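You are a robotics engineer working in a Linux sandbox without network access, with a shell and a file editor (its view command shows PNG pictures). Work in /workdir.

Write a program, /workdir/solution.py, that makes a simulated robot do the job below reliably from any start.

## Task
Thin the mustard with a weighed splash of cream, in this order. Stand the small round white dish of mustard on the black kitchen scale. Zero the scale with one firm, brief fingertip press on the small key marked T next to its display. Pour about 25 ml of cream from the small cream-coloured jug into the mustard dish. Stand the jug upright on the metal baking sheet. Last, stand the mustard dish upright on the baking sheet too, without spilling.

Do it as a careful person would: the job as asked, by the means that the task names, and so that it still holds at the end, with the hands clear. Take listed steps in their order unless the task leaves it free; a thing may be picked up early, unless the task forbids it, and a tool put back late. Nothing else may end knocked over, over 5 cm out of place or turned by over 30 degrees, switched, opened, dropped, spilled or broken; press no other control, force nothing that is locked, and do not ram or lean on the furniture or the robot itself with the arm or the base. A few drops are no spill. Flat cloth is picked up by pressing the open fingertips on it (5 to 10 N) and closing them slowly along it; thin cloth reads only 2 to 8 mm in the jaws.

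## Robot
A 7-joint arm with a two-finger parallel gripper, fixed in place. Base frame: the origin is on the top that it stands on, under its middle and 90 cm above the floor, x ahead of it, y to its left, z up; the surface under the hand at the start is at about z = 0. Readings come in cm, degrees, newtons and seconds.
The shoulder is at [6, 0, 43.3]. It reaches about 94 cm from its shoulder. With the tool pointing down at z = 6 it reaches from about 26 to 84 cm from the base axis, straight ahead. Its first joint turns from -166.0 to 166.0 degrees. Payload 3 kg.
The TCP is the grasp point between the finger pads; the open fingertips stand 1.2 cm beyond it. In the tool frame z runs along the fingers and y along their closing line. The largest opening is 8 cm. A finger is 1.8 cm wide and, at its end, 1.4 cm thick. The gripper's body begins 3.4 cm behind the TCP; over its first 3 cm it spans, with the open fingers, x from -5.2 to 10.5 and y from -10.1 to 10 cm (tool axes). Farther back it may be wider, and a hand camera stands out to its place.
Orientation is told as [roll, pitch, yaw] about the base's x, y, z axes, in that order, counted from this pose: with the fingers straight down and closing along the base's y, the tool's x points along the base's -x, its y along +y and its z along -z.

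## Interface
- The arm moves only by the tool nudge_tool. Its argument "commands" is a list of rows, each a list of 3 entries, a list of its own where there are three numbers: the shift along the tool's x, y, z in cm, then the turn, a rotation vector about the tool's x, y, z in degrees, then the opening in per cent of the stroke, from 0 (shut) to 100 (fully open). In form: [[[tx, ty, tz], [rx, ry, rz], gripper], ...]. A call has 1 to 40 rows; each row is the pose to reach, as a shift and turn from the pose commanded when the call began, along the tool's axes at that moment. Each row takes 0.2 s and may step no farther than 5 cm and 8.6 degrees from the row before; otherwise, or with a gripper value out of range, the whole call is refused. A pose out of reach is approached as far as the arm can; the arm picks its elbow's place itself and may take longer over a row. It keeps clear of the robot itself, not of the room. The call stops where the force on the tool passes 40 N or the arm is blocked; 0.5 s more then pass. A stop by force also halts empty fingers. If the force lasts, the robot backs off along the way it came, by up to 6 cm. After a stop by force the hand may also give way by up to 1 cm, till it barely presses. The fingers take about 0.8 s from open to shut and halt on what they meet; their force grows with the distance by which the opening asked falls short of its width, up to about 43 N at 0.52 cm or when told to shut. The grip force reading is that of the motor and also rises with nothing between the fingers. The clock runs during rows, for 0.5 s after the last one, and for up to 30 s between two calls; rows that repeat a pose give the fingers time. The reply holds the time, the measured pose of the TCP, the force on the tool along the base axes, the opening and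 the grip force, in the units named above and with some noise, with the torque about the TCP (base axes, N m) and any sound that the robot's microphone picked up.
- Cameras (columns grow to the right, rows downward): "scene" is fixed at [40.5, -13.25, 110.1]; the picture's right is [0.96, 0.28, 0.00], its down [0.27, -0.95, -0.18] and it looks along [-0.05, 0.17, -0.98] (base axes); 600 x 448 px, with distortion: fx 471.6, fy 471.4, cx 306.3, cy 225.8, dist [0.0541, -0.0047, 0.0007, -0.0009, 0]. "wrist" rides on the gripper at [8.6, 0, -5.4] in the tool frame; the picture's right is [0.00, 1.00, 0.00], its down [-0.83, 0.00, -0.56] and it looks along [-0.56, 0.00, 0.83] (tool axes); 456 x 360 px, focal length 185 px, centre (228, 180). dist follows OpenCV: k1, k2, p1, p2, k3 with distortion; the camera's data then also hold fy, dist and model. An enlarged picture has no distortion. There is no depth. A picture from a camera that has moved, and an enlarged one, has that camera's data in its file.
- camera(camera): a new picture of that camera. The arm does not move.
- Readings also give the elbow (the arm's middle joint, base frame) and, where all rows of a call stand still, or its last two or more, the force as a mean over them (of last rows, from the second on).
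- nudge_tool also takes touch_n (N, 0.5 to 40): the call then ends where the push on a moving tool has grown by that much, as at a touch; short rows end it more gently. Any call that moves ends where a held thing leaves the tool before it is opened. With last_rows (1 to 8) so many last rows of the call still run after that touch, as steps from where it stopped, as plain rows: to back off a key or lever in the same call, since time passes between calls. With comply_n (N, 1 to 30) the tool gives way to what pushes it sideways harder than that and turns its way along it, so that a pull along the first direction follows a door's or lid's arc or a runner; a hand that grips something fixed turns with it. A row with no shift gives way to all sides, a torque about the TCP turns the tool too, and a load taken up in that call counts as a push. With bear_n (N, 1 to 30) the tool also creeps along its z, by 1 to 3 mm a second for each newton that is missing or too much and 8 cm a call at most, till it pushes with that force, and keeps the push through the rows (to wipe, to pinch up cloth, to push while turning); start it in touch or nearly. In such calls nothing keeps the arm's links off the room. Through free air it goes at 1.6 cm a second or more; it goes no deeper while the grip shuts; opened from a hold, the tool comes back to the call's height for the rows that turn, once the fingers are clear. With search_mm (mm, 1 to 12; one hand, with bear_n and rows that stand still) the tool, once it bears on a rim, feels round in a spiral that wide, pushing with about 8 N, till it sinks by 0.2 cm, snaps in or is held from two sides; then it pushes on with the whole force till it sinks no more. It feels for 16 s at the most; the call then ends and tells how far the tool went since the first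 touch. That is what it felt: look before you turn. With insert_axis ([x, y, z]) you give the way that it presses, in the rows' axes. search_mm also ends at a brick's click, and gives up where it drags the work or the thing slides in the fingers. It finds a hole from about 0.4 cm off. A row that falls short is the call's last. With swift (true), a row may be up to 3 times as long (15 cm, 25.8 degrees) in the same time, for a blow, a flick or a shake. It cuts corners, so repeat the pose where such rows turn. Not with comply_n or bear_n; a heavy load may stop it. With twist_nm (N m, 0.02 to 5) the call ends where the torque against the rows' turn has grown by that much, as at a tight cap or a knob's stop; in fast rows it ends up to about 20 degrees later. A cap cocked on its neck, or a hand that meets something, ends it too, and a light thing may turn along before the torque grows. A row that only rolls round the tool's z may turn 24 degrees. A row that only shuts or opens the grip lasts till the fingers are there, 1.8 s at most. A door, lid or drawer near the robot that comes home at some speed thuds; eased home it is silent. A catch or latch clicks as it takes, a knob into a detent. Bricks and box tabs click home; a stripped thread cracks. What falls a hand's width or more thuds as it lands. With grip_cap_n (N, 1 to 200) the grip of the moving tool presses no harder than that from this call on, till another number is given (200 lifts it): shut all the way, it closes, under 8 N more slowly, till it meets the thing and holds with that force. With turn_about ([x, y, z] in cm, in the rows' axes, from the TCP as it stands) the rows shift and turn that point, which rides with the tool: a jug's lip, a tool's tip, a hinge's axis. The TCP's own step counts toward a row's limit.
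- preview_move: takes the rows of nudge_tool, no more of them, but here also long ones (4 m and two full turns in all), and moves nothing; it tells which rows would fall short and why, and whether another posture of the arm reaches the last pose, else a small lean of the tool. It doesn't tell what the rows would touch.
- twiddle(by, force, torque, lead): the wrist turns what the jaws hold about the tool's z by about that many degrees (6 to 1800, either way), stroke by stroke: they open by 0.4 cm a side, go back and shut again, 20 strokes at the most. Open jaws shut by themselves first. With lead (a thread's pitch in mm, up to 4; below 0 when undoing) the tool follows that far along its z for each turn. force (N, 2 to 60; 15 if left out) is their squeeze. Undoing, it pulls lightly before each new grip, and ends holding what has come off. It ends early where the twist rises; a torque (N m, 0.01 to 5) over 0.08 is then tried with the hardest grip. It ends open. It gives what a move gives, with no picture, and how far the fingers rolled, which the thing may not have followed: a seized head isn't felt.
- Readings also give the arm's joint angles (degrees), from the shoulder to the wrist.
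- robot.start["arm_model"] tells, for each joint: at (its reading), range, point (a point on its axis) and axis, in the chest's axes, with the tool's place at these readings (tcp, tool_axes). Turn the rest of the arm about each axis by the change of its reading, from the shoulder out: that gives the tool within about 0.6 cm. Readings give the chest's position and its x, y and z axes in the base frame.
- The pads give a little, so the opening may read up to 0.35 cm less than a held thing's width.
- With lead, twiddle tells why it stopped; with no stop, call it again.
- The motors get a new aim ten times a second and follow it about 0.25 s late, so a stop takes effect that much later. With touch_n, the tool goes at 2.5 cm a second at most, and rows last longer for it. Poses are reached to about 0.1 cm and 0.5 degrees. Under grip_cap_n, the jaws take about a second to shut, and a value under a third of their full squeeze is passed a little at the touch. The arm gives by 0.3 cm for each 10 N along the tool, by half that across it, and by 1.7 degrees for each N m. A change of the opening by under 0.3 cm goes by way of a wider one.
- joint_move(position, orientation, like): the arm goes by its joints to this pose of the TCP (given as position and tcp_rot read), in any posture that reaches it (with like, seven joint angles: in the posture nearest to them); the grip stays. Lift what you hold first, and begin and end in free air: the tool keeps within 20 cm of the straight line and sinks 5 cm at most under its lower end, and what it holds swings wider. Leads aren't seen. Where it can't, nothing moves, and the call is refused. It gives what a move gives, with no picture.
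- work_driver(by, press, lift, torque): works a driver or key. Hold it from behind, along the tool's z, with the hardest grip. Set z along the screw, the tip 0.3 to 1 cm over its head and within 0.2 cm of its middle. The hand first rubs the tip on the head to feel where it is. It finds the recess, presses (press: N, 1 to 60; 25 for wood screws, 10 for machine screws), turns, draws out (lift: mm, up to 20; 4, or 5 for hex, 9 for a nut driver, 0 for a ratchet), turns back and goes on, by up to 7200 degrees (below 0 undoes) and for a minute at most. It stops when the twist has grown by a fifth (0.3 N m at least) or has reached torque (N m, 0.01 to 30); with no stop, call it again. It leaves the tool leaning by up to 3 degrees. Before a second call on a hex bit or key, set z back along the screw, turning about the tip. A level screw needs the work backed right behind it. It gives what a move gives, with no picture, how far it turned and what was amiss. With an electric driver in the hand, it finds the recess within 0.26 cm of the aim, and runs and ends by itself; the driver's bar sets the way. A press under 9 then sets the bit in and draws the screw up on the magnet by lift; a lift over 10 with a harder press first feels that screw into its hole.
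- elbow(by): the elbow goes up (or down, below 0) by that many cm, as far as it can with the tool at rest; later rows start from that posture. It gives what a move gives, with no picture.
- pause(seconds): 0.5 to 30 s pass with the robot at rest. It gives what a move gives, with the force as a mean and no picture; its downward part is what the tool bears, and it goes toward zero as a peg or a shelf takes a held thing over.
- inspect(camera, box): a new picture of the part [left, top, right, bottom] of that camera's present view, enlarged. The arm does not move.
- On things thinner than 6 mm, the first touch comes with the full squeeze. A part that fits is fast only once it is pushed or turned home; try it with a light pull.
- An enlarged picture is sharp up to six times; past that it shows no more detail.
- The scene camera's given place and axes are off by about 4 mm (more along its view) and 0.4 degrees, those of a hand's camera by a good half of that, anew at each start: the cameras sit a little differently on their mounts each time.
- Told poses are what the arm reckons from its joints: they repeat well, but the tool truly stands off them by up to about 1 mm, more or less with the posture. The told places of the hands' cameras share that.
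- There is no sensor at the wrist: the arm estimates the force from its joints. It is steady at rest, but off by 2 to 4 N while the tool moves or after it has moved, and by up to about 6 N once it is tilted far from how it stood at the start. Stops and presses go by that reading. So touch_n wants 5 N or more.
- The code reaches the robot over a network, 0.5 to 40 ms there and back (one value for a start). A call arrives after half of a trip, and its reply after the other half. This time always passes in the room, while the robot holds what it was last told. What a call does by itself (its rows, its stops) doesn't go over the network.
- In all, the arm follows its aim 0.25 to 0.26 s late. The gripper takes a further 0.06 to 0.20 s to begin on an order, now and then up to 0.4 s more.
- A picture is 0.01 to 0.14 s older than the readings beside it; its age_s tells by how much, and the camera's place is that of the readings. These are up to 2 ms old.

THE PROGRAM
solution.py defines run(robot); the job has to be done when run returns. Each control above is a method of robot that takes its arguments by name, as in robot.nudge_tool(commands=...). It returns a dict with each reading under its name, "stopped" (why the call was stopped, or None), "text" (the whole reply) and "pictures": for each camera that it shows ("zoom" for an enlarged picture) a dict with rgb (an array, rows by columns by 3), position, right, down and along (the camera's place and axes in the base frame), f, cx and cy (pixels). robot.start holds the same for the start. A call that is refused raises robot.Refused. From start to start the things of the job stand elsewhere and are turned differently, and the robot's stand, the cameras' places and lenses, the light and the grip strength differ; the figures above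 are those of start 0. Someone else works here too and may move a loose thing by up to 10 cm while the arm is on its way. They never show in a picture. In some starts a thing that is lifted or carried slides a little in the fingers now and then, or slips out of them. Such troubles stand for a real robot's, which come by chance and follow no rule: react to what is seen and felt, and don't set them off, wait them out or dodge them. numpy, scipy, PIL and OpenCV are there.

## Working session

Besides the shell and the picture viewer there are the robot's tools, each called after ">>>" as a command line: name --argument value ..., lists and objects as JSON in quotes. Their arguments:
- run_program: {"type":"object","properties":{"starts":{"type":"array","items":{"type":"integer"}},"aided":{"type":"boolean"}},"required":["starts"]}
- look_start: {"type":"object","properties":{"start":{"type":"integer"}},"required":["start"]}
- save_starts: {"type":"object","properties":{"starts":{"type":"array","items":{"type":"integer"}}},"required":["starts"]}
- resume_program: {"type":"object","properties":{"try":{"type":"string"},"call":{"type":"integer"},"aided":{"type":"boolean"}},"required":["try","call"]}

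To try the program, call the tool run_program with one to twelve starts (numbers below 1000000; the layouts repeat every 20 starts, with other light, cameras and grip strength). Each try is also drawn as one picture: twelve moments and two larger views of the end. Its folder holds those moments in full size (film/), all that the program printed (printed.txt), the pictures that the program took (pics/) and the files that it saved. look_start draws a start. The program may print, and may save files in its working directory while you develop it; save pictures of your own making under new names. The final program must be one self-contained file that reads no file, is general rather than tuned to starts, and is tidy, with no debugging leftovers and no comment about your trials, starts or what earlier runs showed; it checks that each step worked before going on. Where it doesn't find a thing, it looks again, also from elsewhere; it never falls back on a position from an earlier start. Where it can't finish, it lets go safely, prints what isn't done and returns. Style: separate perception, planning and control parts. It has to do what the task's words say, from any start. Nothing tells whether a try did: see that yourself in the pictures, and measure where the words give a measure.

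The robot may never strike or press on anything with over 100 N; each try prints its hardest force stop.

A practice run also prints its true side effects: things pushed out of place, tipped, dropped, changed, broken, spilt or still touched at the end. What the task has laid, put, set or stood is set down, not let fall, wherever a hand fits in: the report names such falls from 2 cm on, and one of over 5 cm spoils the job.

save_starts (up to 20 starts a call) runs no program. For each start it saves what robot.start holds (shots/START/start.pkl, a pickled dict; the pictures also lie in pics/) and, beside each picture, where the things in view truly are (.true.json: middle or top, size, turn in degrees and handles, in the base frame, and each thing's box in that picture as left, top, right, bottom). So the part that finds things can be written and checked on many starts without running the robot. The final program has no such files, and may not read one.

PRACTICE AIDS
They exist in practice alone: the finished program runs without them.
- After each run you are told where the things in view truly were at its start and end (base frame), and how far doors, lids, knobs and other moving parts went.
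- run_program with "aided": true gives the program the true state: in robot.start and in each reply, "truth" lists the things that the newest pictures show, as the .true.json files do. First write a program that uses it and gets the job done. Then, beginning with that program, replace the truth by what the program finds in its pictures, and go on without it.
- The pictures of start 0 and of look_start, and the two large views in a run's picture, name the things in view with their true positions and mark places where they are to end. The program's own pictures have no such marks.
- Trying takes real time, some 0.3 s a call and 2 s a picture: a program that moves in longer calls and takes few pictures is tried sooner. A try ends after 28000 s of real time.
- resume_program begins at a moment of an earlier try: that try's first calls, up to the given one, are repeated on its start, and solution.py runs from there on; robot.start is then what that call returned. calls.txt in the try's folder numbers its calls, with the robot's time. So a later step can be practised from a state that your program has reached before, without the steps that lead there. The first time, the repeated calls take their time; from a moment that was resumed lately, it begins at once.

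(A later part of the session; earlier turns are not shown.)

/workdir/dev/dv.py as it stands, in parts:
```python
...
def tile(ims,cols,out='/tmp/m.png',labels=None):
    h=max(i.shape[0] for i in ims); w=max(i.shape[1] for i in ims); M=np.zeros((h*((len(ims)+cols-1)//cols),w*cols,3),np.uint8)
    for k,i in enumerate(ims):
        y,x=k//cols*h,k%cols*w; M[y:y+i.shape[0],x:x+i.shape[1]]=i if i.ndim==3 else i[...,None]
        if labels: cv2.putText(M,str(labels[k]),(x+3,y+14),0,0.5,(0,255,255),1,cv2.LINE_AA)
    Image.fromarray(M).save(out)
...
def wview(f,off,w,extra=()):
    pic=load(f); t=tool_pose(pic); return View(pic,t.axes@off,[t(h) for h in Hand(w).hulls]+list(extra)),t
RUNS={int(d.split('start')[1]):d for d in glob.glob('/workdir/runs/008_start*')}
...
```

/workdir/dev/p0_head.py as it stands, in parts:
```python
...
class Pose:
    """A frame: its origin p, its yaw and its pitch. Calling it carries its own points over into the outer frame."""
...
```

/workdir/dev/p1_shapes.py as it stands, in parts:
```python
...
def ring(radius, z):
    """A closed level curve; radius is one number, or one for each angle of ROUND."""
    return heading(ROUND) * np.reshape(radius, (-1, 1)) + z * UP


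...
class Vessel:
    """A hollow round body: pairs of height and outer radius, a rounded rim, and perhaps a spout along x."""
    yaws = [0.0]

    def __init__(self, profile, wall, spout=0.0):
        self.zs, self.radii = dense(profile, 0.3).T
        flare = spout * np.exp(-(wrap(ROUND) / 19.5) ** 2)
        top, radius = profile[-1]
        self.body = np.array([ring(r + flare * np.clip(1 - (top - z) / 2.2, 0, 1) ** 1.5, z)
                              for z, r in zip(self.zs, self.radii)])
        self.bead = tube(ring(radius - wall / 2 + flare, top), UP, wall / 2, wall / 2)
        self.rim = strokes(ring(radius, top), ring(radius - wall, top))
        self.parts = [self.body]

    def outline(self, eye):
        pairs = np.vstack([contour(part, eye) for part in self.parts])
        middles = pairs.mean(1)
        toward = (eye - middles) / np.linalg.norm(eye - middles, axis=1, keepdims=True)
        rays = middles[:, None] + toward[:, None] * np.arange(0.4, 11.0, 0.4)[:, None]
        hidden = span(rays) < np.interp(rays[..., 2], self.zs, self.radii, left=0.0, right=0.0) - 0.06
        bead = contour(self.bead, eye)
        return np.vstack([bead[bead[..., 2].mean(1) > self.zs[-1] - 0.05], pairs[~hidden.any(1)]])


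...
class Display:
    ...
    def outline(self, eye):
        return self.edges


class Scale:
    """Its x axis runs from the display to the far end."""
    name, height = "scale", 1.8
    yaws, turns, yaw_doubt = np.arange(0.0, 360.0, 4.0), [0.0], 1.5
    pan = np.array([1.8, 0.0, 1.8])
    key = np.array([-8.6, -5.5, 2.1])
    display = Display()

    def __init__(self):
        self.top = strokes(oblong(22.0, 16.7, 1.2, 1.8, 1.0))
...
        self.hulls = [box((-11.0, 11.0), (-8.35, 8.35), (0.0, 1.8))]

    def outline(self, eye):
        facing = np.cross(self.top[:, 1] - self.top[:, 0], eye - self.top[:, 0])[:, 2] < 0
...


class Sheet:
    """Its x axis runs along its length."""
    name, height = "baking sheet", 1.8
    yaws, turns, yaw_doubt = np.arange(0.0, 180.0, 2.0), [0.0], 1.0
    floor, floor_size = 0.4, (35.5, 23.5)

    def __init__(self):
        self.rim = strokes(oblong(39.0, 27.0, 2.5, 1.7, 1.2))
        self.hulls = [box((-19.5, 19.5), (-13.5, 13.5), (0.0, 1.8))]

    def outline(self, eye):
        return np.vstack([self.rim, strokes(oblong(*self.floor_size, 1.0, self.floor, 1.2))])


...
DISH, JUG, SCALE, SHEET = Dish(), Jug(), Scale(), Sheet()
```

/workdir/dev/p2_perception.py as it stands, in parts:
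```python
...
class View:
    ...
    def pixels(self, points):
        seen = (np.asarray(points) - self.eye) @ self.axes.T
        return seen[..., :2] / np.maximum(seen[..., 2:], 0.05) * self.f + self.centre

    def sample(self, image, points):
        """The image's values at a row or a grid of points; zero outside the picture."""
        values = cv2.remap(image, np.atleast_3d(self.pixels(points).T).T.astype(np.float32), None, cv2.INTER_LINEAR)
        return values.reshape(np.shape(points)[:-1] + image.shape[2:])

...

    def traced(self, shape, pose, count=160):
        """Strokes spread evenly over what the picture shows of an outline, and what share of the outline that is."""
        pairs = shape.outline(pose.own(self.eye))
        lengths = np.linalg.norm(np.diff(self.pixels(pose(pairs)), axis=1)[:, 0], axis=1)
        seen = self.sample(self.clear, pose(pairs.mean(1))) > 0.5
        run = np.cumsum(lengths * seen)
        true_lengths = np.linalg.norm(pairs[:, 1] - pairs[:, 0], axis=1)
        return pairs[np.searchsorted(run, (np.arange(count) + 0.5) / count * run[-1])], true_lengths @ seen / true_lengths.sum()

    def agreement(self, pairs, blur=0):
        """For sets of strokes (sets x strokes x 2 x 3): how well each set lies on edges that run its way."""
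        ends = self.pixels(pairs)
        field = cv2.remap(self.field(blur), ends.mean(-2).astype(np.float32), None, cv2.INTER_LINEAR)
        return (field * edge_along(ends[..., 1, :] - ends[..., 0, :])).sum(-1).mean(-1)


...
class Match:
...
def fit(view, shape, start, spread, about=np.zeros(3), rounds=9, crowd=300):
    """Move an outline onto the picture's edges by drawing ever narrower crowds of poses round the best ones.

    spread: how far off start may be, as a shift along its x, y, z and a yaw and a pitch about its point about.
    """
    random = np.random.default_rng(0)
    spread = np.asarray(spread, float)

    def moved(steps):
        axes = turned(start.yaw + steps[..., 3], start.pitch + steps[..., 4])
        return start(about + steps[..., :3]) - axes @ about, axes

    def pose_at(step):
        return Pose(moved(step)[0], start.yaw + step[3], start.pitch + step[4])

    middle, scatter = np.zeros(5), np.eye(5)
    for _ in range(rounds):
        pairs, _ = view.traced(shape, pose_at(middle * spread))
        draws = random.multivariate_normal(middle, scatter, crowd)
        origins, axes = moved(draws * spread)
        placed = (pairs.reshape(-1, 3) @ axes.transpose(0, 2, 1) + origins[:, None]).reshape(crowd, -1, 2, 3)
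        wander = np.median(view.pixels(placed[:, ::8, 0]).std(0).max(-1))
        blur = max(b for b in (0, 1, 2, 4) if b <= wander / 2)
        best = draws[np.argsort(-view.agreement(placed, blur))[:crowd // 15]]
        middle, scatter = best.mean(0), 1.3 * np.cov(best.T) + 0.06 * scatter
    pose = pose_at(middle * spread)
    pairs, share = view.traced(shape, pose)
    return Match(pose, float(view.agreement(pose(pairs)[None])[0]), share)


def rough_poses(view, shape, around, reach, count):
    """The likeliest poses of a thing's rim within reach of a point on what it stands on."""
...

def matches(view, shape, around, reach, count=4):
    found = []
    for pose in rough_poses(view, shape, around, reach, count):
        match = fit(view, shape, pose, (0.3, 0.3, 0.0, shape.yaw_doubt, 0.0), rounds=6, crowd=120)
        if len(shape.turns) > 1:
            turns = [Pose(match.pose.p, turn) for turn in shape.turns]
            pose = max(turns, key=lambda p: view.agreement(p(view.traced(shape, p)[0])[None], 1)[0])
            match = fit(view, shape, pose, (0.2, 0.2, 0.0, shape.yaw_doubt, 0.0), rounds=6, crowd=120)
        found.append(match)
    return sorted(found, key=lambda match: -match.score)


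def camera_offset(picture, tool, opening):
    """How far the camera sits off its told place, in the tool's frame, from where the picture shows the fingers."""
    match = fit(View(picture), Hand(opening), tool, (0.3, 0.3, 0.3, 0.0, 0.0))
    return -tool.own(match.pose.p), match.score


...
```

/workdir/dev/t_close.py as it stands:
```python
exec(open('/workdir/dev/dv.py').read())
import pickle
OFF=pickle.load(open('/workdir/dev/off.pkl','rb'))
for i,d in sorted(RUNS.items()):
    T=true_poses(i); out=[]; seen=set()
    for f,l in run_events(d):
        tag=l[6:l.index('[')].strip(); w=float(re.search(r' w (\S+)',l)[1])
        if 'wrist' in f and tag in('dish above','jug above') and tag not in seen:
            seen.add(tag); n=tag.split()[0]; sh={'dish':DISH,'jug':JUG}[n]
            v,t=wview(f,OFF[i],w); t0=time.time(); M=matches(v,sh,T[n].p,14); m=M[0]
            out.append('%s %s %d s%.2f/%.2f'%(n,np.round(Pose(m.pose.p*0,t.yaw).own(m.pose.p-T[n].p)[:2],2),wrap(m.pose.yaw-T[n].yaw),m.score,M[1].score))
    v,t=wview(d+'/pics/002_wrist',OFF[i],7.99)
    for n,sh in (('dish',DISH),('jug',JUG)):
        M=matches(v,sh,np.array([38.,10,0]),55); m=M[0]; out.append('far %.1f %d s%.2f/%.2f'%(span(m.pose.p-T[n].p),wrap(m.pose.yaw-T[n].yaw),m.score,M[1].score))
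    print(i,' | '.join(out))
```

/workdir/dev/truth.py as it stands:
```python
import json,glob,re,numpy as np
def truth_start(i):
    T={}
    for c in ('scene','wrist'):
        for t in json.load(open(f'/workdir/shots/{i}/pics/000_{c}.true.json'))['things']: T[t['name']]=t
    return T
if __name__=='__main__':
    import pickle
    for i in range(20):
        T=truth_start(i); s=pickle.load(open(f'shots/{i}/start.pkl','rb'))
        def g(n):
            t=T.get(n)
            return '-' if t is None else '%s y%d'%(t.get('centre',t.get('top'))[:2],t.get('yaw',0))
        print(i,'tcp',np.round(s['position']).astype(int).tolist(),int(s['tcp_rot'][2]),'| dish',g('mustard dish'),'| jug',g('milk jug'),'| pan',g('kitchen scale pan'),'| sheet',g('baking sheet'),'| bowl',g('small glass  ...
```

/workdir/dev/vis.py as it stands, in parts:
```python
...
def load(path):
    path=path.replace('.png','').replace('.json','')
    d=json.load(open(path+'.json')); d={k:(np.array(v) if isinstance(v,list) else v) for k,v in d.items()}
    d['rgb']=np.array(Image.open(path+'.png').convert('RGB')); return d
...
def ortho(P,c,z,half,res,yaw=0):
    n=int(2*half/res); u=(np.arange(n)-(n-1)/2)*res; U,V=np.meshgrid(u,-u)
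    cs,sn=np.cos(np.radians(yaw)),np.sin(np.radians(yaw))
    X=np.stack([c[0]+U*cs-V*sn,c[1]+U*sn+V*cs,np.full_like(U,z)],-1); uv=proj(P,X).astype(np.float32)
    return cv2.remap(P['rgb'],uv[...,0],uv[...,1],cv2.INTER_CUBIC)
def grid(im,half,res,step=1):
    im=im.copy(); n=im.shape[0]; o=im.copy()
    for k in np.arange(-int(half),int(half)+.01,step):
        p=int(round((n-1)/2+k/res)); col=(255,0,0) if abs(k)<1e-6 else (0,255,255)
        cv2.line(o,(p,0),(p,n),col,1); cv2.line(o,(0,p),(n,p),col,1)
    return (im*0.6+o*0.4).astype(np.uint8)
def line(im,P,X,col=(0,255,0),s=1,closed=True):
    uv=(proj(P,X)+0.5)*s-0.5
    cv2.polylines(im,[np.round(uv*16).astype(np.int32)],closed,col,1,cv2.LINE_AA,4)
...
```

```bash
cd /workdir; python3 /tmp/t.py | tail -20 | sed -n '3,19p' | sed '$ s/++++++++++/........../' > /tmp/font.txt; python3 - <<'E'
font=open('/tmp/font.txt').read()
s=open('/workdir/dev/p2_perception.py').read()
a=s.index('    def traced'); b=s.index('    def agreement')
s=s[:a]+'''    def traced(self, shape, pose, count=160):
        """Strokes spread evenly over what the picture shows of an outline, their length in pixels, and their share of it."""
        pairs = shape.outline(pose.own(self.eye))
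        seen = self.sample(self.clear, pose(pairs.mean(1))) > 0.5
        run = np.cumsum(seen * np.linalg.norm(np.diff(self.pixels(pose(pairs)), axis=1)[:, 0], axis=1))
        lengths = np.linalg.norm(pairs[:, 1] - pairs[:, 0], axis=1)
        return pairs[np.searchsorted(run, (np.arange(count) + 0.5) / count * run[-1])], run[-1], lengths @ seen / lengths.sum()

'''+s[b:]
s=s.replace("pairs, _ = view.traced(shape, pose_at(middle * spread))","pairs = view.traced(shape, pose_at(middle * spread))[0]").replace("pairs, share = view.traced(shape, pose)","pairs, _, share = view.traced(shape, pose)")
a=s.index('def matches'); b=s.index('def camera_offset')
s=s[:a]+'''def best_turn(view, shape, place):
    """The yaw at which a round thing's handle and spout account for the most edges."""
    def gain(pose):
        pairs, length, _ = view.traced(shape, pose)
        return (view.agreement(pose(pairs)[None], 1)[0] - 0.15) * length

    return max((Pose(place, turn) for turn in shape.turns), key=gain)


def holds_mustard(view, pose):
    """Whether a dish at this pose has a whitish rim and something yellower inside."""
    def blueness(points):
        colours = view.sample(view.rgb, pose(points))[view.sample(view.clear, pose(points)) > 0.5] + 1.0
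        return colours[:, 2] / colours[:, 1] if len(colours) else np.zeros(1)

    rim = np.median(blueness(ring(3.85, 2.85)))
    inside = np.percentile(blueness(np.vstack([ring(radius, 1.0) for radius in (0.8, 1.8, 2.8)])), 15)
    return rim > 0.62 and inside < 0.87 * rim


def locate(view, shape, around, reach):
    """The best match of a thing standing upright within reach of a point on its support, or None."""
    found = []
    for pose in rough_poses(view, shape, around, reach, 4):
        match = fit(view, shape, pose, (0.3, 0.3, 0.0, shape.yaw_doubt, 0.0), rounds=6, crowd=120)
        if len(shape.turns) > 1 and match.score > 0.3:
            pose = best_turn(view, shape, match.pose.p)
            match = fit(view, shape, pose, (0.2, 0.2, 0.0, shape.yaw_doubt, 0.0), rounds=6, crowd=120)
        if match.score > shape.least_score and match.share > 0.55 and (shape is not DISH or holds_mustard(view, match.pose)):
            found.append(match)
    return max(found, key=lambda match: match.score, default=None)


'''+s[b:]
s+='''

def bare_table(view, ground):
    """For a grid of points on the table's level: which are in view, and which show the wood of the table."""
    red, green, blue = np.moveaxis(view.sample(cv2.GaussianBlur(view.rgb, (0, 0), 0.8), ground) + 1.0, -1, 0)
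    seen = view.sample(view.clear, ground) > 0.99
    return seen, seen & (red > 35) & (blue < 0.56 * red) & (green > 0.5 * red) & (green < 0.9 * red)


FONT = """
'''+font+'''"""


def glyph(index):
    rows = [line.split()[index] for line in FONT.strip().splitlines()]
    levels = np.array([[".+#".index(mark) for mark in row] for row in rows], np.float32)
    return cv2.GaussianBlur(cv2.resize(np.pad(levels, ((1, 0), (0, 0))), None, fx=2, fy=2), (0, 0), 0.7)


def number_in(grey):
    """The number in a straightened picture of the display, in which a digit is 20 pixels wide; None if unclear."""
    grey = cv2.GaussianBlur(grey, (0, 0), 0.8) + 1.0
    ink = np.pad(1.0 - grey / cv2.morphologyEx(grey, cv2.MORPH_CLOSE, np.ones((11, 11))), 6)
    _, clearness, _, (column, row) = cv2.minMaxLoc(cv2.matchTemplate(ink, glyph(10), cv2.TM_CCOEFF_NORMED))
    # The text is centred, so the place of the unit tells how many digits there are and whether a minus leads them.
    off, count, sign = min((abs(48 + 10 * n + 6 * (s < 0) - column), n, s) for n, s in product((1, 2, 3), (1, -1)))
    if clearness < 0.6 or off > 2 or row < 1:
        return None
    number = 0
    for left in column - 10 - 20 * np.arange(count, 0, -1):
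        cell = ink[row - 1:row + 37, left - 2:left + 23]
        fits = np.array([cv2.matchTemplate(cell, glyph(digit), cv2.TM_CCOEFF_NORMED).max() for digit in range(10)])
        second, first = np.sort(fits)[-2:]
        if first < 0.72 or 1 - second < 1.3 * (1 - first):
            return None
        number = 10 * number + int(fits.argmax())
    return sign * number


def read_display(view, scale):
    """The grams that the scale shows in an enlarged picture, or None."""
    match = fit(view, SCALE.display, scale, (0.3, 0.3, 0.1, 1.0, 0.0), SCALE.display.middle, rounds=7, crowd=120)
    y, x = np.meshgrid((48.5 - np.arange(98)) * 0.0585, (19.5 - np.arange(40)) * 0.0585)
    return number_in(view.sample(view.rgb, match.pose(SCALE.display.middle + np.dstack([x, y, 0 * x]))).mean(2))
'''
open('/workdir/dev/p2_perception.py','w').write(s)
s=open('/workdir/dev/p1_shapes.py').read()
s=s.replace("    yaws = [0.0]\n","    yaws, least_score = [0.0], 0.48\n").replace('name, height = "scale", 1.8','name, height, least_score = "scale", 1.8, 0.58').replace('name, height = "baking sheet", 1.8','name, height, least_score = "baking sheet", 1.8, 0.56')
open('/workdir/dev/p1_shapes.py','w').write(s)
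E
cat > /tmp/t2.py <<'E'
exec(open('/workdir/dev/dv.py').read())
import pickle
R=pickle.load(open('/workdir/dev/rects.pkl','rb')); L=pickle.load(open('/workdir/dev/labels.pkl','rb')); rng=np.random.default_rng(0)
print([(l,number_in(im.mean(2))) for (_,_,im),l in zip(R,L) if number_in(im.mean(2))!=l])
Y,X=np.mgrid[:40,:98]
for name in ('blur','noise','glare','occl'):
    n=[0,0,0]; bad=[]
    for rep in range(8):
      for (_,_,im),l in zip(R,L):
        g=im.mean(2)
        if name=='blur': g=cv2.GaussianBlur(g,(0,0),rng.uniform(1,2.5))
        if name=='noise': g=g+cv2.GaussianBlur(rng.normal(0,30,g.shape).astype(np.float32),(0,0),1)
        if name=='glare': g=np.minimum(255,g+rng.uniform(100,400)*np.exp(-((X-rng.uniform(-10,108))**2+(Y-rng.uniform(-20,60))**2)/2/rng.uniform(15,35)**2)).astype(np.float32)
        if name=='occl': g=np.where(X+rng.uniform(-.6,.6)*(Y-20)<rng.uniform(5,35),rng.uniform(20,200),g).astype(np.float32)
        r=number_in(np.clip(g,0,255)); n[0 if r==l else 1 if r is None else 2]+=1
        if r not in (l,None): bad.append((l,r))
    print(name,n,bad[:10])
E
python3 /tmp/t2.py; sed -i 's/M=matches(v,sh,T\[n\].p,14); m=M\[0\]/m=locate(v,sh,T[n].p,14) or Match(t,0,0); M=[m,m]/; s/M=matches(v,sh,np.array(\[38.,10,0\]),55); m=M\[0\]/m=locate(v,sh,np.array([38.,10,0]),55) or Match(t,0,0); M=[m,m]/' dev/t_close.py; python3 dev/t_close.py | sed 's/\/0\.[0-9]*//g'
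```

```text
[]
blur [544, 0, 0] []
noise [544, 0, 0] []
glare [363, 181, 0] []
occl [293, 244, 7] [(8, 3), (83, 33), (8, 3), (83, 33), (84, 34), (68, 38), (84, 34)]
0 dish [-0.19  0.01] 0 s0.85 | jug [-0.08 -0.07] 0 s0.86 | far 0.2 0 s0.63 | far 0.4 -2 s0.75
2 dish [-0.06  0.07] 0 s0.82 | jug [-0.03 -0.03] 0 s0.84 | far 0.3 0 s0.75 | far 0.3 0 s0.73
4 dish [0.06 0.05] 0 s0.71 | jug [-0.05  0.04] 0 s0.80 | far 0.6 0 s0.68 | far 0.7 -1 s0.74
6 dish [-0.07 -0.06] 0 s0.80 | jug [15.35 -2.25] 12 s0.00 | far 0.4 0 s0.79 | far 0.5 -1 s0.68
8 dish [0.02 0.01] 0 s0.64 | jug [-0.01 -0.04] 0 s0.76 | far 0.3 0 s0.71 | far 0.3 -3 s0.63
9 dish [-0.04 -0.14] 0 s0.70 | jug [0.05 0.03] 0 s0.75 | far 0.2 0 s0.71 | far 0.5 2 s0.66
10 dish [-0.02  0.15] 0 s0.67 | jug [-0.02  0.03] 0 s0.75 | far 0.5 0 s0.71 | far 0.2 -2 s0.67
11 dish [-0.08 -0.02] 0 s0.84 | jug [-0.   -0.03] 0 s0.85 | far 0.3 0 s0.78 | far 0.1 0 s0.73
12 dish [-0.09 -0.07] 0 s0.74 | jug [ 0.04 -0.08] 0 s0.77 | far 1.0 0 s0.66 | far 0.6 0 s0.66
13 dish [0.03 0.01] 0 s0.77 | jug [ 0.02 -0.12] 0 s0.86 | far 0.3 0 s0.85 | far 0.2 -1 s0.66
14 dish [-0.1 -0.2] 0 s0.77 | jug [ 0.08 -0.14] 0 s0.79 | far 0.3 0 s0.68 | far 0.4 0 s0.68
15 dish [-0.07 -0.13] 0 s0.70 | jug [-0.01 -0.1 ] 0 s0.84 | far 1.0 0 s0.59 | far 0.5 0 s0.64
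```

```bash
cd /workdir; cat > /tmp/t2.py <<'E'
exec(open('/workdir/dev/dv.py').read())
import vis,pickle
OFF=pickle.load(open('/workdir/dev/off.pkl','rb'))
ims=[]
for i in (0,4,6,14,10,13):
    P=load(f'shots/{i}/pics/000_scene'); ims.append(vis.grid(vis.ortho(P,(0,0),10,30,0.2),30,0.2,10))
for i in (0,6,14,9,12,13):
    v,t=wview(RUNS[i]+'/pics/002_wrist',OFF[i],7.99); y,x=np.meshgrid(np.arange(75,-75,-.5),np.arange(95,-15,-.5)); G=np.dstack([x,y,0*x]); seen,bare=bare_table(v,G); rgb=v.sample(v.rgb,G)
    rgb[seen&~bare&(rgb.max(2)>0.3*np.median(rgb[bare][:,0]))]=(255,0,255); rgb[~seen]=0; ims.append(rgb.astype(np.uint8))
tile(ims,6)
E
python3 /tmp/t2.py
```

```text
(no output)
```

View /tmp/m.png

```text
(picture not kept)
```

```bash
cd /workdir; wc -l dev/p*.py; sed -n '/^class Scale/,/^class Hand/p' dev/p1_shapes.py; sed -n '/^def camera_offset/,/^FONT/p' dev/p2_perception.py
```

```text
   65 dev/p0_head.py
  179 dev/p1_shapes.py
  235 dev/p2_perception.py
  479 total
class Scale:
    """Its x axis runs from the display to the far end."""
    name, height, least_score = "scale", 1.8, 0.58
    yaws, turns, yaw_doubt = np.arange(0.0, 360.0, 4.0), [0.0], 1.5
    pan = np.array([1.8, 0.0, 1.8])
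    key = np.array([-8.6, -5.5, 2.1])
    display = Display()

    def __init__(self):
        self.top = strokes(oblong(22.0, 16.7, 1.2, 1.8, 1.0))
        self.rim = np.vstack([self.top, self.display.edges])
        self.hulls = [box((-11.0, 11.0), (-8.35, 8.35), (0.0, 1.8))]

    def outline(self, eye):
        facing = np.cross(self.top[:, 1] - self.top[:, 0], eye - self.top[:, 0])[:, 2] < 0
        return np.vstack([self.top - 1.5 * UP * facing[:, None, None], self.display.edges])


class Sheet:
    """Its x axis runs along its length."""
    name, height, least_score = "baking sheet", 1.8, 0.56
    yaws, turns, yaw_doubt = np.arange(0.0, 180.0, 2.0), [0.0], 1.0
    floor, floor_size = 0.4, (35.5, 23.5)

    def __init__(self):
        self.rim = strokes(oblong(39.0, 27.0, 2.5, 1.7, 1.2))
        self.hulls = [box((-19.5, 19.5), (-13.5, 13.5), (0.0, 1.8))]

    def outline(self, eye):
        return np.vstack([self.rim, strokes(oblong(*self.floor_size, 1.0, self.floor, 1.2))])


class Hand:
def camera_offset(picture, tool, opening):
    """How far the camera sits off its told place, in the tool's frame, from where the picture shows the fingers."""
    match = fit(View(picture), Hand(opening), tool, (0.3, 0.3, 0.3, 0.0, 0.0))
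    return -tool.own(match.pose.p), match.score


def held_pose(view, shape, expected, tcp):
    """Where a thing hangs in the fingers. It may have slid, and swung about their closing line."""
    pivot = expected.own(tcp)
    found = []
    for swing in (0.0, 7.0, 14.0, 22.0, -7.0):
        axes = turned(expected.yaw, expected.pitch + swing)
        start = Pose(tcp - axes @ pivot, expected.yaw, expected.pitch + swing)
        found.append(fit(view, shape, start, (0.3, 0.08, 0.35, 0.5, 3.5), pivot, rounds=7, crowd=200))
    return max(found, key=lambda match: match.score - 0.002 * abs(match.pose.pitch - expected.pitch))


def bare_table(view, ground):
    """For a grid of points on the table's level: which are in view, and which show the wood of the table."""
    red, green, blue = np.moveaxis(view.sample(cv2.GaussianBlur(view.rgb, (0, 0), 0.8), ground) + 1.0, -1, 0)
    seen = view.sample(view.clear, ground) > 0.99
    return seen, seen & (red > 35) & (blue < 0.56 * red) & (green > 0.5 * red) & (green < 0.9 * red)


FONT = """
```

```bash
cd /workdir && ls -la . dev runs && cat dev/p0_head.py dev/p1_shapes.py
```

```text
.:
total 36
drwxr-xr-x  7 agent agent 4096 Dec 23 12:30 .
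drwxr-xr-x 22 root  root  4096 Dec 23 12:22 ..
drwxr-xr-x  2 agent agent 4096 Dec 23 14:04 dev
drwxr-xr-x  2 agent agent 4096 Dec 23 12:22 pics
drwxr-xr-x 23 agent agent 4096 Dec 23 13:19 runs
drwxr-xr-x 22 agent agent 4096 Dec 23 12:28 shots
-rw-r--r--  1 agent agent 7553 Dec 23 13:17 solution.py
drwxr-xr-x  3 agent agent 4096 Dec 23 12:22 start0

dev:
total 3232
drwxr-xr-x 2 agent agent    4096 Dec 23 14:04 .
drwxr-xr-x 7 agent agent    4096 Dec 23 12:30 ..
-rw-r--r-- 1 agent agent    7553 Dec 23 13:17 aided1.py
-rw-r--r-- 1 agent agent     176 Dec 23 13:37 cal0.npy
-rw-r--r-- 1 agent agent    1182 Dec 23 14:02 digits.py
-rw-r--r-- 1 agent agent    3627 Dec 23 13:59 dv.py
-rw-r--r-- 1 agent agent     523 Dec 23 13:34 ev.py
-rw-r--r-- 1 agent agent    1671 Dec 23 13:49 kin.py
-rw-r--r-- 1 agent agent     152 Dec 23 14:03 labels.pkl
-rw-r--r-- 1 agent agent    2498 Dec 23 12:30 lib0.py
-rw-r--r-- 1 agent agent     615 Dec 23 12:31 mont.py
-rw-r--r-- 1 agent agent     794 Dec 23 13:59 off.pkl
-rw-r--r-- 1 agent agent    2108 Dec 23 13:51 p0_head.py
-rw-r--r-- 1 agent agent    7987 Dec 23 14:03 p1_shapes.py
-rw-r--r-- 1 agent agent   13431 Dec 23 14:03 p2_perception.py
-rw-r--r-- 1 agent agent 3205063 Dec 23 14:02 rects.pkl
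-rw-r--r-- 1 agent agent     969 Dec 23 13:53 shapefit.py
-rw-r--r-- 1 agent agent     997 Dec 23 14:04 t_close.py
-rw-r--r-- 1 agent agent    1261 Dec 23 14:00 t_hand.py
-rw-r--r-- 1 agent agent     722 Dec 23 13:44 truth.py
-rw-r--r-- 1 agent agent    1605 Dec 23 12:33 vis.py

runs:
total 92
drwxr-xr-x 23 agent agent 4096 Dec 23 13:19 .
drwxr-xr-x  7 agent agent 4096 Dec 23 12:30 ..
drwxr-xr-x  4 agent agent 4096 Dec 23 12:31 002_start0
drwxr-xr-x  4 agent agent 4096 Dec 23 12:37 003_start0
drwxr-xr-x  4 agent agent 4096 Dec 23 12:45 004_start16
drwxr-xr-x  4 agent agent 4096 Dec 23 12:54 005_start16
drwxr-xr-x  4 agent agent 4096 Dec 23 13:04 006_start16
drwxr-xr-x  4 agent agent 4096 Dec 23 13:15 007_start1
drwxr-xr-x  4 agent agent 4096 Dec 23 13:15 007_start3
drwxr-xr-x  4 agent agent 4096 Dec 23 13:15 007_start5
drwxr-xr-x  4 agent agent 4096 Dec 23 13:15 007_start7
drwxr-xr-x  4 agent agent 4096 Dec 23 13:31 008_start0
drwxr-xr-x  4 agent agent 4096 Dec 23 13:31 008_start10
drwxr-xr-x  4 agent agent 4096 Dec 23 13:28 008_start11
drwxr-xr-x  4 agent agent 4096 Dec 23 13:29 008_start12
drwxr-xr-x  4 agent agent 4096 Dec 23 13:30 008_start13
drwxr-xr-x  4 agent agent 4096 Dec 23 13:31 008_start14
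drwxr-xr-x  4 agent agent 4096 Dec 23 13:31 008_start15
drwxr-xr-x  4 agent agent 4096 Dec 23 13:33 008_start2
drwxr-xr-x  4 agent agent 4096 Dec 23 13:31 008_start4
drwxr-xr-x  4 agent agent 4096 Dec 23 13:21 008_start6
drwxr-xr-x  4 agent agent 4096 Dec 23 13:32 008_start8
drwxr-xr-x  4 agent agent 4096 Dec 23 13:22 008_start9
"""Thin the mustard with a weighed splash of cream.

The file has four parts: the shapes of the things, perception (pictures in, poses and weights out),
planning (grasps, places and routes) and control (the arm, and the job's steps with their checks).
Lengths are in cm, angles in degrees and places in the base frame, unless a name says otherwise.
"""
from dataclasses import dataclass
from functools import cached_property
from itertools import product

import cv2
import numpy as np
from scipy.spatial.transform import Rotation

UP = np.array([0.0, 0.0, 1.0])
FLAT = np.array([1.0, 1.0, 0.0])


def heading(angle):
    """The level unit vector(s) at this angle from the base's x axis."""
    a = np.radians(angle)
    return np.stack([np.cos(a), np.sin(a), np.zeros_like(a)], -1)


def bearing(vector):
    return np.degrees(np.arctan2(vector[..., 1], vector[..., 0]))


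def span(vector):
    """The level length of the vector(s)."""
    return np.hypot(vector[..., 0], vector[..., 1])


def wrap(angle):
    return (angle + 180.0) % 360.0 - 180.0


def turned(yaw, pitch=0.0):
    """Rotation(s) that dip the x axis by pitch and then swing it round the vertical by yaw."""
    yaw, pitch = np.broadcast_arrays(np.radians(yaw), np.radians(pitch))
    cy, sy, cp, sp = np.cos(yaw), np.sin(yaw), np.cos(pitch), np.sin(pitch)
    rows = [[cy * cp, -sy, cy * sp], [sy * cp, cy, sy * sp], [-sp, np.zeros_like(sp), cp]]
    return np.stack([np.stack(row, -1) for row in rows], -2)


@dataclass(frozen=True, eq=False)
class Pose:
    """A frame: its origin p, its yaw and its pitch. Calling it carries its own points over into the outer frame."""
    p: np.ndarray
    yaw: float = 0.0
    pitch: float = 0.0

    @cached_property
    def axes(self):
        return turned(self.yaw, self.pitch)

    def __call__(self, points):
        return np.asarray(points) @ self.axes.T + self.p

    def own(self, points):
        """Points of the outer frame, told in this one."""
        return (np.asarray(points) - self.p) @ self.axes

    def shifted(self, by):
        return Pose(self.p + by, self.yaw, self.pitch)


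# ---------------------------------------------------------------------------------------------------------------------
# Shapes. Each thing's frame has its origin in the middle of its foot, with z up.
# An outline is an array of short strokes, each a pair of points.
# ---------------------------------------------------------------------------------------------------------------------

ROUND = np.linspace(0.0, 360.0, 49)


def ring(radius, z):
    """A closed level curve; radius is one number, or one for each angle of ROUND."""
    return heading(ROUND) * np.reshape(radius, (-1, 1)) + z * UP


def dense(corners, step):
    """The line through these corners, as points about one step apart."""
    corners = np.asarray(corners, float)
    run = np.r_[0.0, np.cumsum(np.linalg.norm(np.diff(corners, axis=0), axis=1))]
    at = np.linspace(0.0, run[-1], int(run[-1] / step) + 2)
    return np.stack([np.interp(at, run, column) for column in corners.T], -1)


def oblong(length, width, corner, z, step):
    """A closed level oblong with round corners, running anticlockwise."""
    middles = np.array([(1, 1, 0), (-1, 1, 0), (-1, -1, 0), (1, -1, 0)]) * [length / 2 - corner, width / 2 - corner, 0]
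    arcs = [middle + heading(np.linspace(0.0, 90.0, 7) + 90.0 * k) * corner for k, middle in enumerate(middles)]
    return dense(np.vstack(arcs + [arcs[0][:1]]), step) + z * UP


def box(xs, ys, zs):
    return np.array(list(product(xs, ys, zs)), float)


def strokes(*curves):
    return np.vstack([np.stack([curve[:-1], curve[1:]], 1) for curve in curves])


def tube(line, axis, across, along):
    """The surface round a flat curve; axis is the normal of its plane, across and along are the two half widths."""
    sideways = np.cross(np.gradient(line, axis=0), axis)
    sideways /= np.linalg.norm(sideways, axis=1, keepdims=True)
    cosine, sine, _ = heading(np.arange(-15.0, 390.0, 30.0)).T[..., None]
    return line[:, None] + across * cosine * sideways[:, None] + along * sine * axis


def contour(surface, eye):
    """The strokes along which a surface (a grid of points) turns away from an eye."""
    normals = np.cross(np.gradient(surface, axis=0), np.gradient(surface, axis=1))
    facing = (normals * (eye - surface)).sum(-1) / np.linalg.norm(normals, axis=-1)
    grid = np.dstack([surface, facing])
    a, b, c, d = (part.reshape(-1, 4) for part in (grid[:-1, :-1], grid[1:, :-1], grid[1:, 1:], grid[:-1, 1:]))
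    starts = np.stack([a, b, c, d], 1)
    ends = np.roll(starts, 1, axis=1)
    crossed = (starts[..., 3] > 0) != (ends[..., 3] > 0)
    crossed &= crossed.sum(1, keepdims=True) == 2
    start, end = starts[crossed], ends[crossed]
    return (start + (end - start) * start[:, 3:] / (start[:, 3:] - end[:, 3:]))[:, :3].reshape(-1, 2, 3)


class Vessel:
    """A hollow round body: pairs of height and outer radius, a rounded rim, and perhaps a spout along x."""
    yaws, least_score = [0.0], 0.48

    def __init__(self, profile, wall, spout=0.0):
        self.zs, self.radii = dense(profile, 0.3).T
        flare = spout * np.exp(-(wrap(ROUND) / 19.5) ** 2)
        top, radius = profile[-1]
        self.body = np.array([ring(r + flare * np.clip(1 - (top - z) / 2.2, 0, 1) ** 1.5, z)
                              for z, r in zip(self.zs, self.radii)])
        self.bead = tube(ring(radius - wall / 2 + flare, top), UP, wall / 2, wall / 2)
        self.rim = strokes(ring(radius, top), ring(radius - wall, top))
        self.parts = [self.body]

    def outline(self, eye):
        pairs = np.vstack([contour(part, eye) for part in self.parts])
        middles = pairs.mean(1)
        toward = (eye - middles) / np.linalg.norm(eye - middles, axis=1, keepdims=True)
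        rays = middles[:, None] + toward[:, None] * np.arange(0.4, 11.0, 0.4)[:, None]
        hidden = span(rays) < np.interp(rays[..., 2], self.zs, self.radii, left=0.0, right=0.0) - 0.06
        bead = contour(self.bead, eye)
        return np.vstack([bead[bead[..., 2].mean(1) > self.zs[-1] - 0.05], pairs[~hidden.any(1)]])


class Dish(Vessel):
    name, height, radius = "mustard dish", 3.1, 4.2
    turns, yaw_doubt = [0.0], 0.0

    def __init__(self):
        super().__init__([(0.0, 2.6), (0.02, 3.5), (0.3, 3.9), (0.9, 4.17), (2.92, 4.19)], 0.32)
        self.hulls = [np.vstack([ring(4.2, 3.1), ring(3.9, 0.0)])]


class Jug(Vessel):
    """Its x axis runs from the handle to the spout."""
    name, height, radius = "jug", 10.0, 3.85
    turns, yaw_doubt = np.arange(0.0, 360.0, 5.0), 5.0
    lip = np.array([3.8, 0.0, 9.9])

    def __init__(self):
        super().__init__([(0.0, 2.0), (0.02, 2.78), (1.0, 3.14), (2.2, 3.51), (3.3, 3.75), (4.5, 3.69), (6.0, 3.37),
                          (7.3, 3.06), (8.5, 3.02), (9.87, 3.11)], 0.28, 0.8)
        bow = [(3.2, 8.47), (4.5, 8.82), (5.3, 8.7), (6.33, 8.28), (6.97, 7.33), (7.2, 6.3), (6.9, 5.35), (6.17, 4.32),
               (5.4, 3.47), (3.77, 2.6)]
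        self.parts.append(tube(dense([(-r, 0.0, z) for r, z in bow], 0.5), heading(90.0), 0.47, 0.65))
        self.hulls = [np.vstack([ring(3.85, 10.0), ring(3.85, 0.0)]), box((-7.8, -3.0), (-0.7, 0.7), (2.3, 9.2))]


class Display:
    """The scale's window, in the scale's frame."""
    middle, size = np.array([-8.6, 0.0, 1.8]), (2.44, 6.04)

    def __init__(self):
        self.edges = strokes(oblong(*self.size, 0.01, 0.0, 0.35) + self.middle)

    def outline(self, eye):
        return self.edges


class Scale:
    """Its x axis runs from the display to the far end."""
    name, height, least_score = "scale", 1.8, 0.58
    yaws, turns, yaw_doubt = np.arange(0.0, 360.0, 4.0), [0.0], 1.5
    pan = np.array([1.8, 0.0, 1.8])
    key = np.array([-8.6, -5.5, 2.1])
    display = Display()

    def __init__(self):
        self.top = strokes(oblong(22.0, 16.7, 1.2, 1.8, 1.0))
        self.rim = np.vstack([self.top, self.display.edges])
        self.hulls = [box((-11.0, 11.0), (-8.35, 8.35), (0.0, 1.8))]

    def outline(self, eye):
        facing = np.cross(self.top[:, 1] - self.top[:, 0], eye - self.top[:, 0])[:, 2] < 0
        return np.vstack([self.top - 1.5 * UP * facing[:, None, None], self.display.edges])


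class Sheet:
    """Its x axis runs along its length."""
    name, height, least_score = "baking sheet", 1.8, 0.56
    yaws, turns, yaw_doubt = np.arange(0.0, 180.0, 2.0), [0.0], 1.0
    floor, floor_size = 0.4, (35.5, 23.5)

    def __init__(self):
        self.rim = strokes(oblong(39.0, 27.0, 2.5, 1.7, 1.2))
        self.hulls = [box((-19.5, 19.5), (-13.5, 13.5), (0.0, 1.8))]

    def outline(self, eye):
        return np.vstack([self.rim, strokes(oblong(*self.floor_size, 1.0, self.floor, 1.2))])


class Hand:
    """The gripper at some opening. Its origin is the TCP; x points away from the camera and z up the fingers."""
    camera = np.array([-8.57, 0.0, 5.47])
    camera_lean = 34.2
    tip = 1.2

    def __init__(self, opening):
        pad = box((-0.88, 0.88), (0.05, 1.46), (-1.0, 0.66))
        shank = np.vstack([box((-1.05, 1.05), (0.76, 1.48), (0.6,)), box((-1.05, 1.05), (1.74, 2.53), (2.2,))])
        root = box((-1.05, 1.05), (1.2, 2.54), (2.2, 3.6))
        lines = [[(-0.88, 0.08, -0.98), (-0.88, 1.45, -0.98), (-0.88, 1.45, 0.48)],
                 [(-0.88, 0.94, -0.98), (-0.88, 0.94, 0.48)],
                 [(-1.05, 1.48, 0.66), (-1.05, 2.53, 2.21), (-1.05, 2.53, 3.1)],
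                 [(-1.05, 0.79, 0.77), (-1.05, 1.76, 2.23)],
                 [(0.88, 0.1, 0.52), (0.88, 0.78, 0.52), (1.05, 1.62, 1.92)]]

        def both(parts):
            return [(part + [0.0, opening / 2, 0.0]) * [1, side, 1] for part in parts for side in (1, -1)]

        self.hulls = both([pad, shank, root]) + [box((-2.0, 3.0), (-10.0, 10.0), (3.58, 6.0))]
        palm = dense([(-2.0, -2.0, 3.58), (-2.0, 2.0, 3.58)], 0.12)
        self.edges = strokes(palm, *both([dense(line, 0.12) for line in lines]))

    def outline(self, eye):
        return self.edges


DISH, JUG, SCALE, SHEET = Dish(), Jug(), Scale(), Sheet()
```

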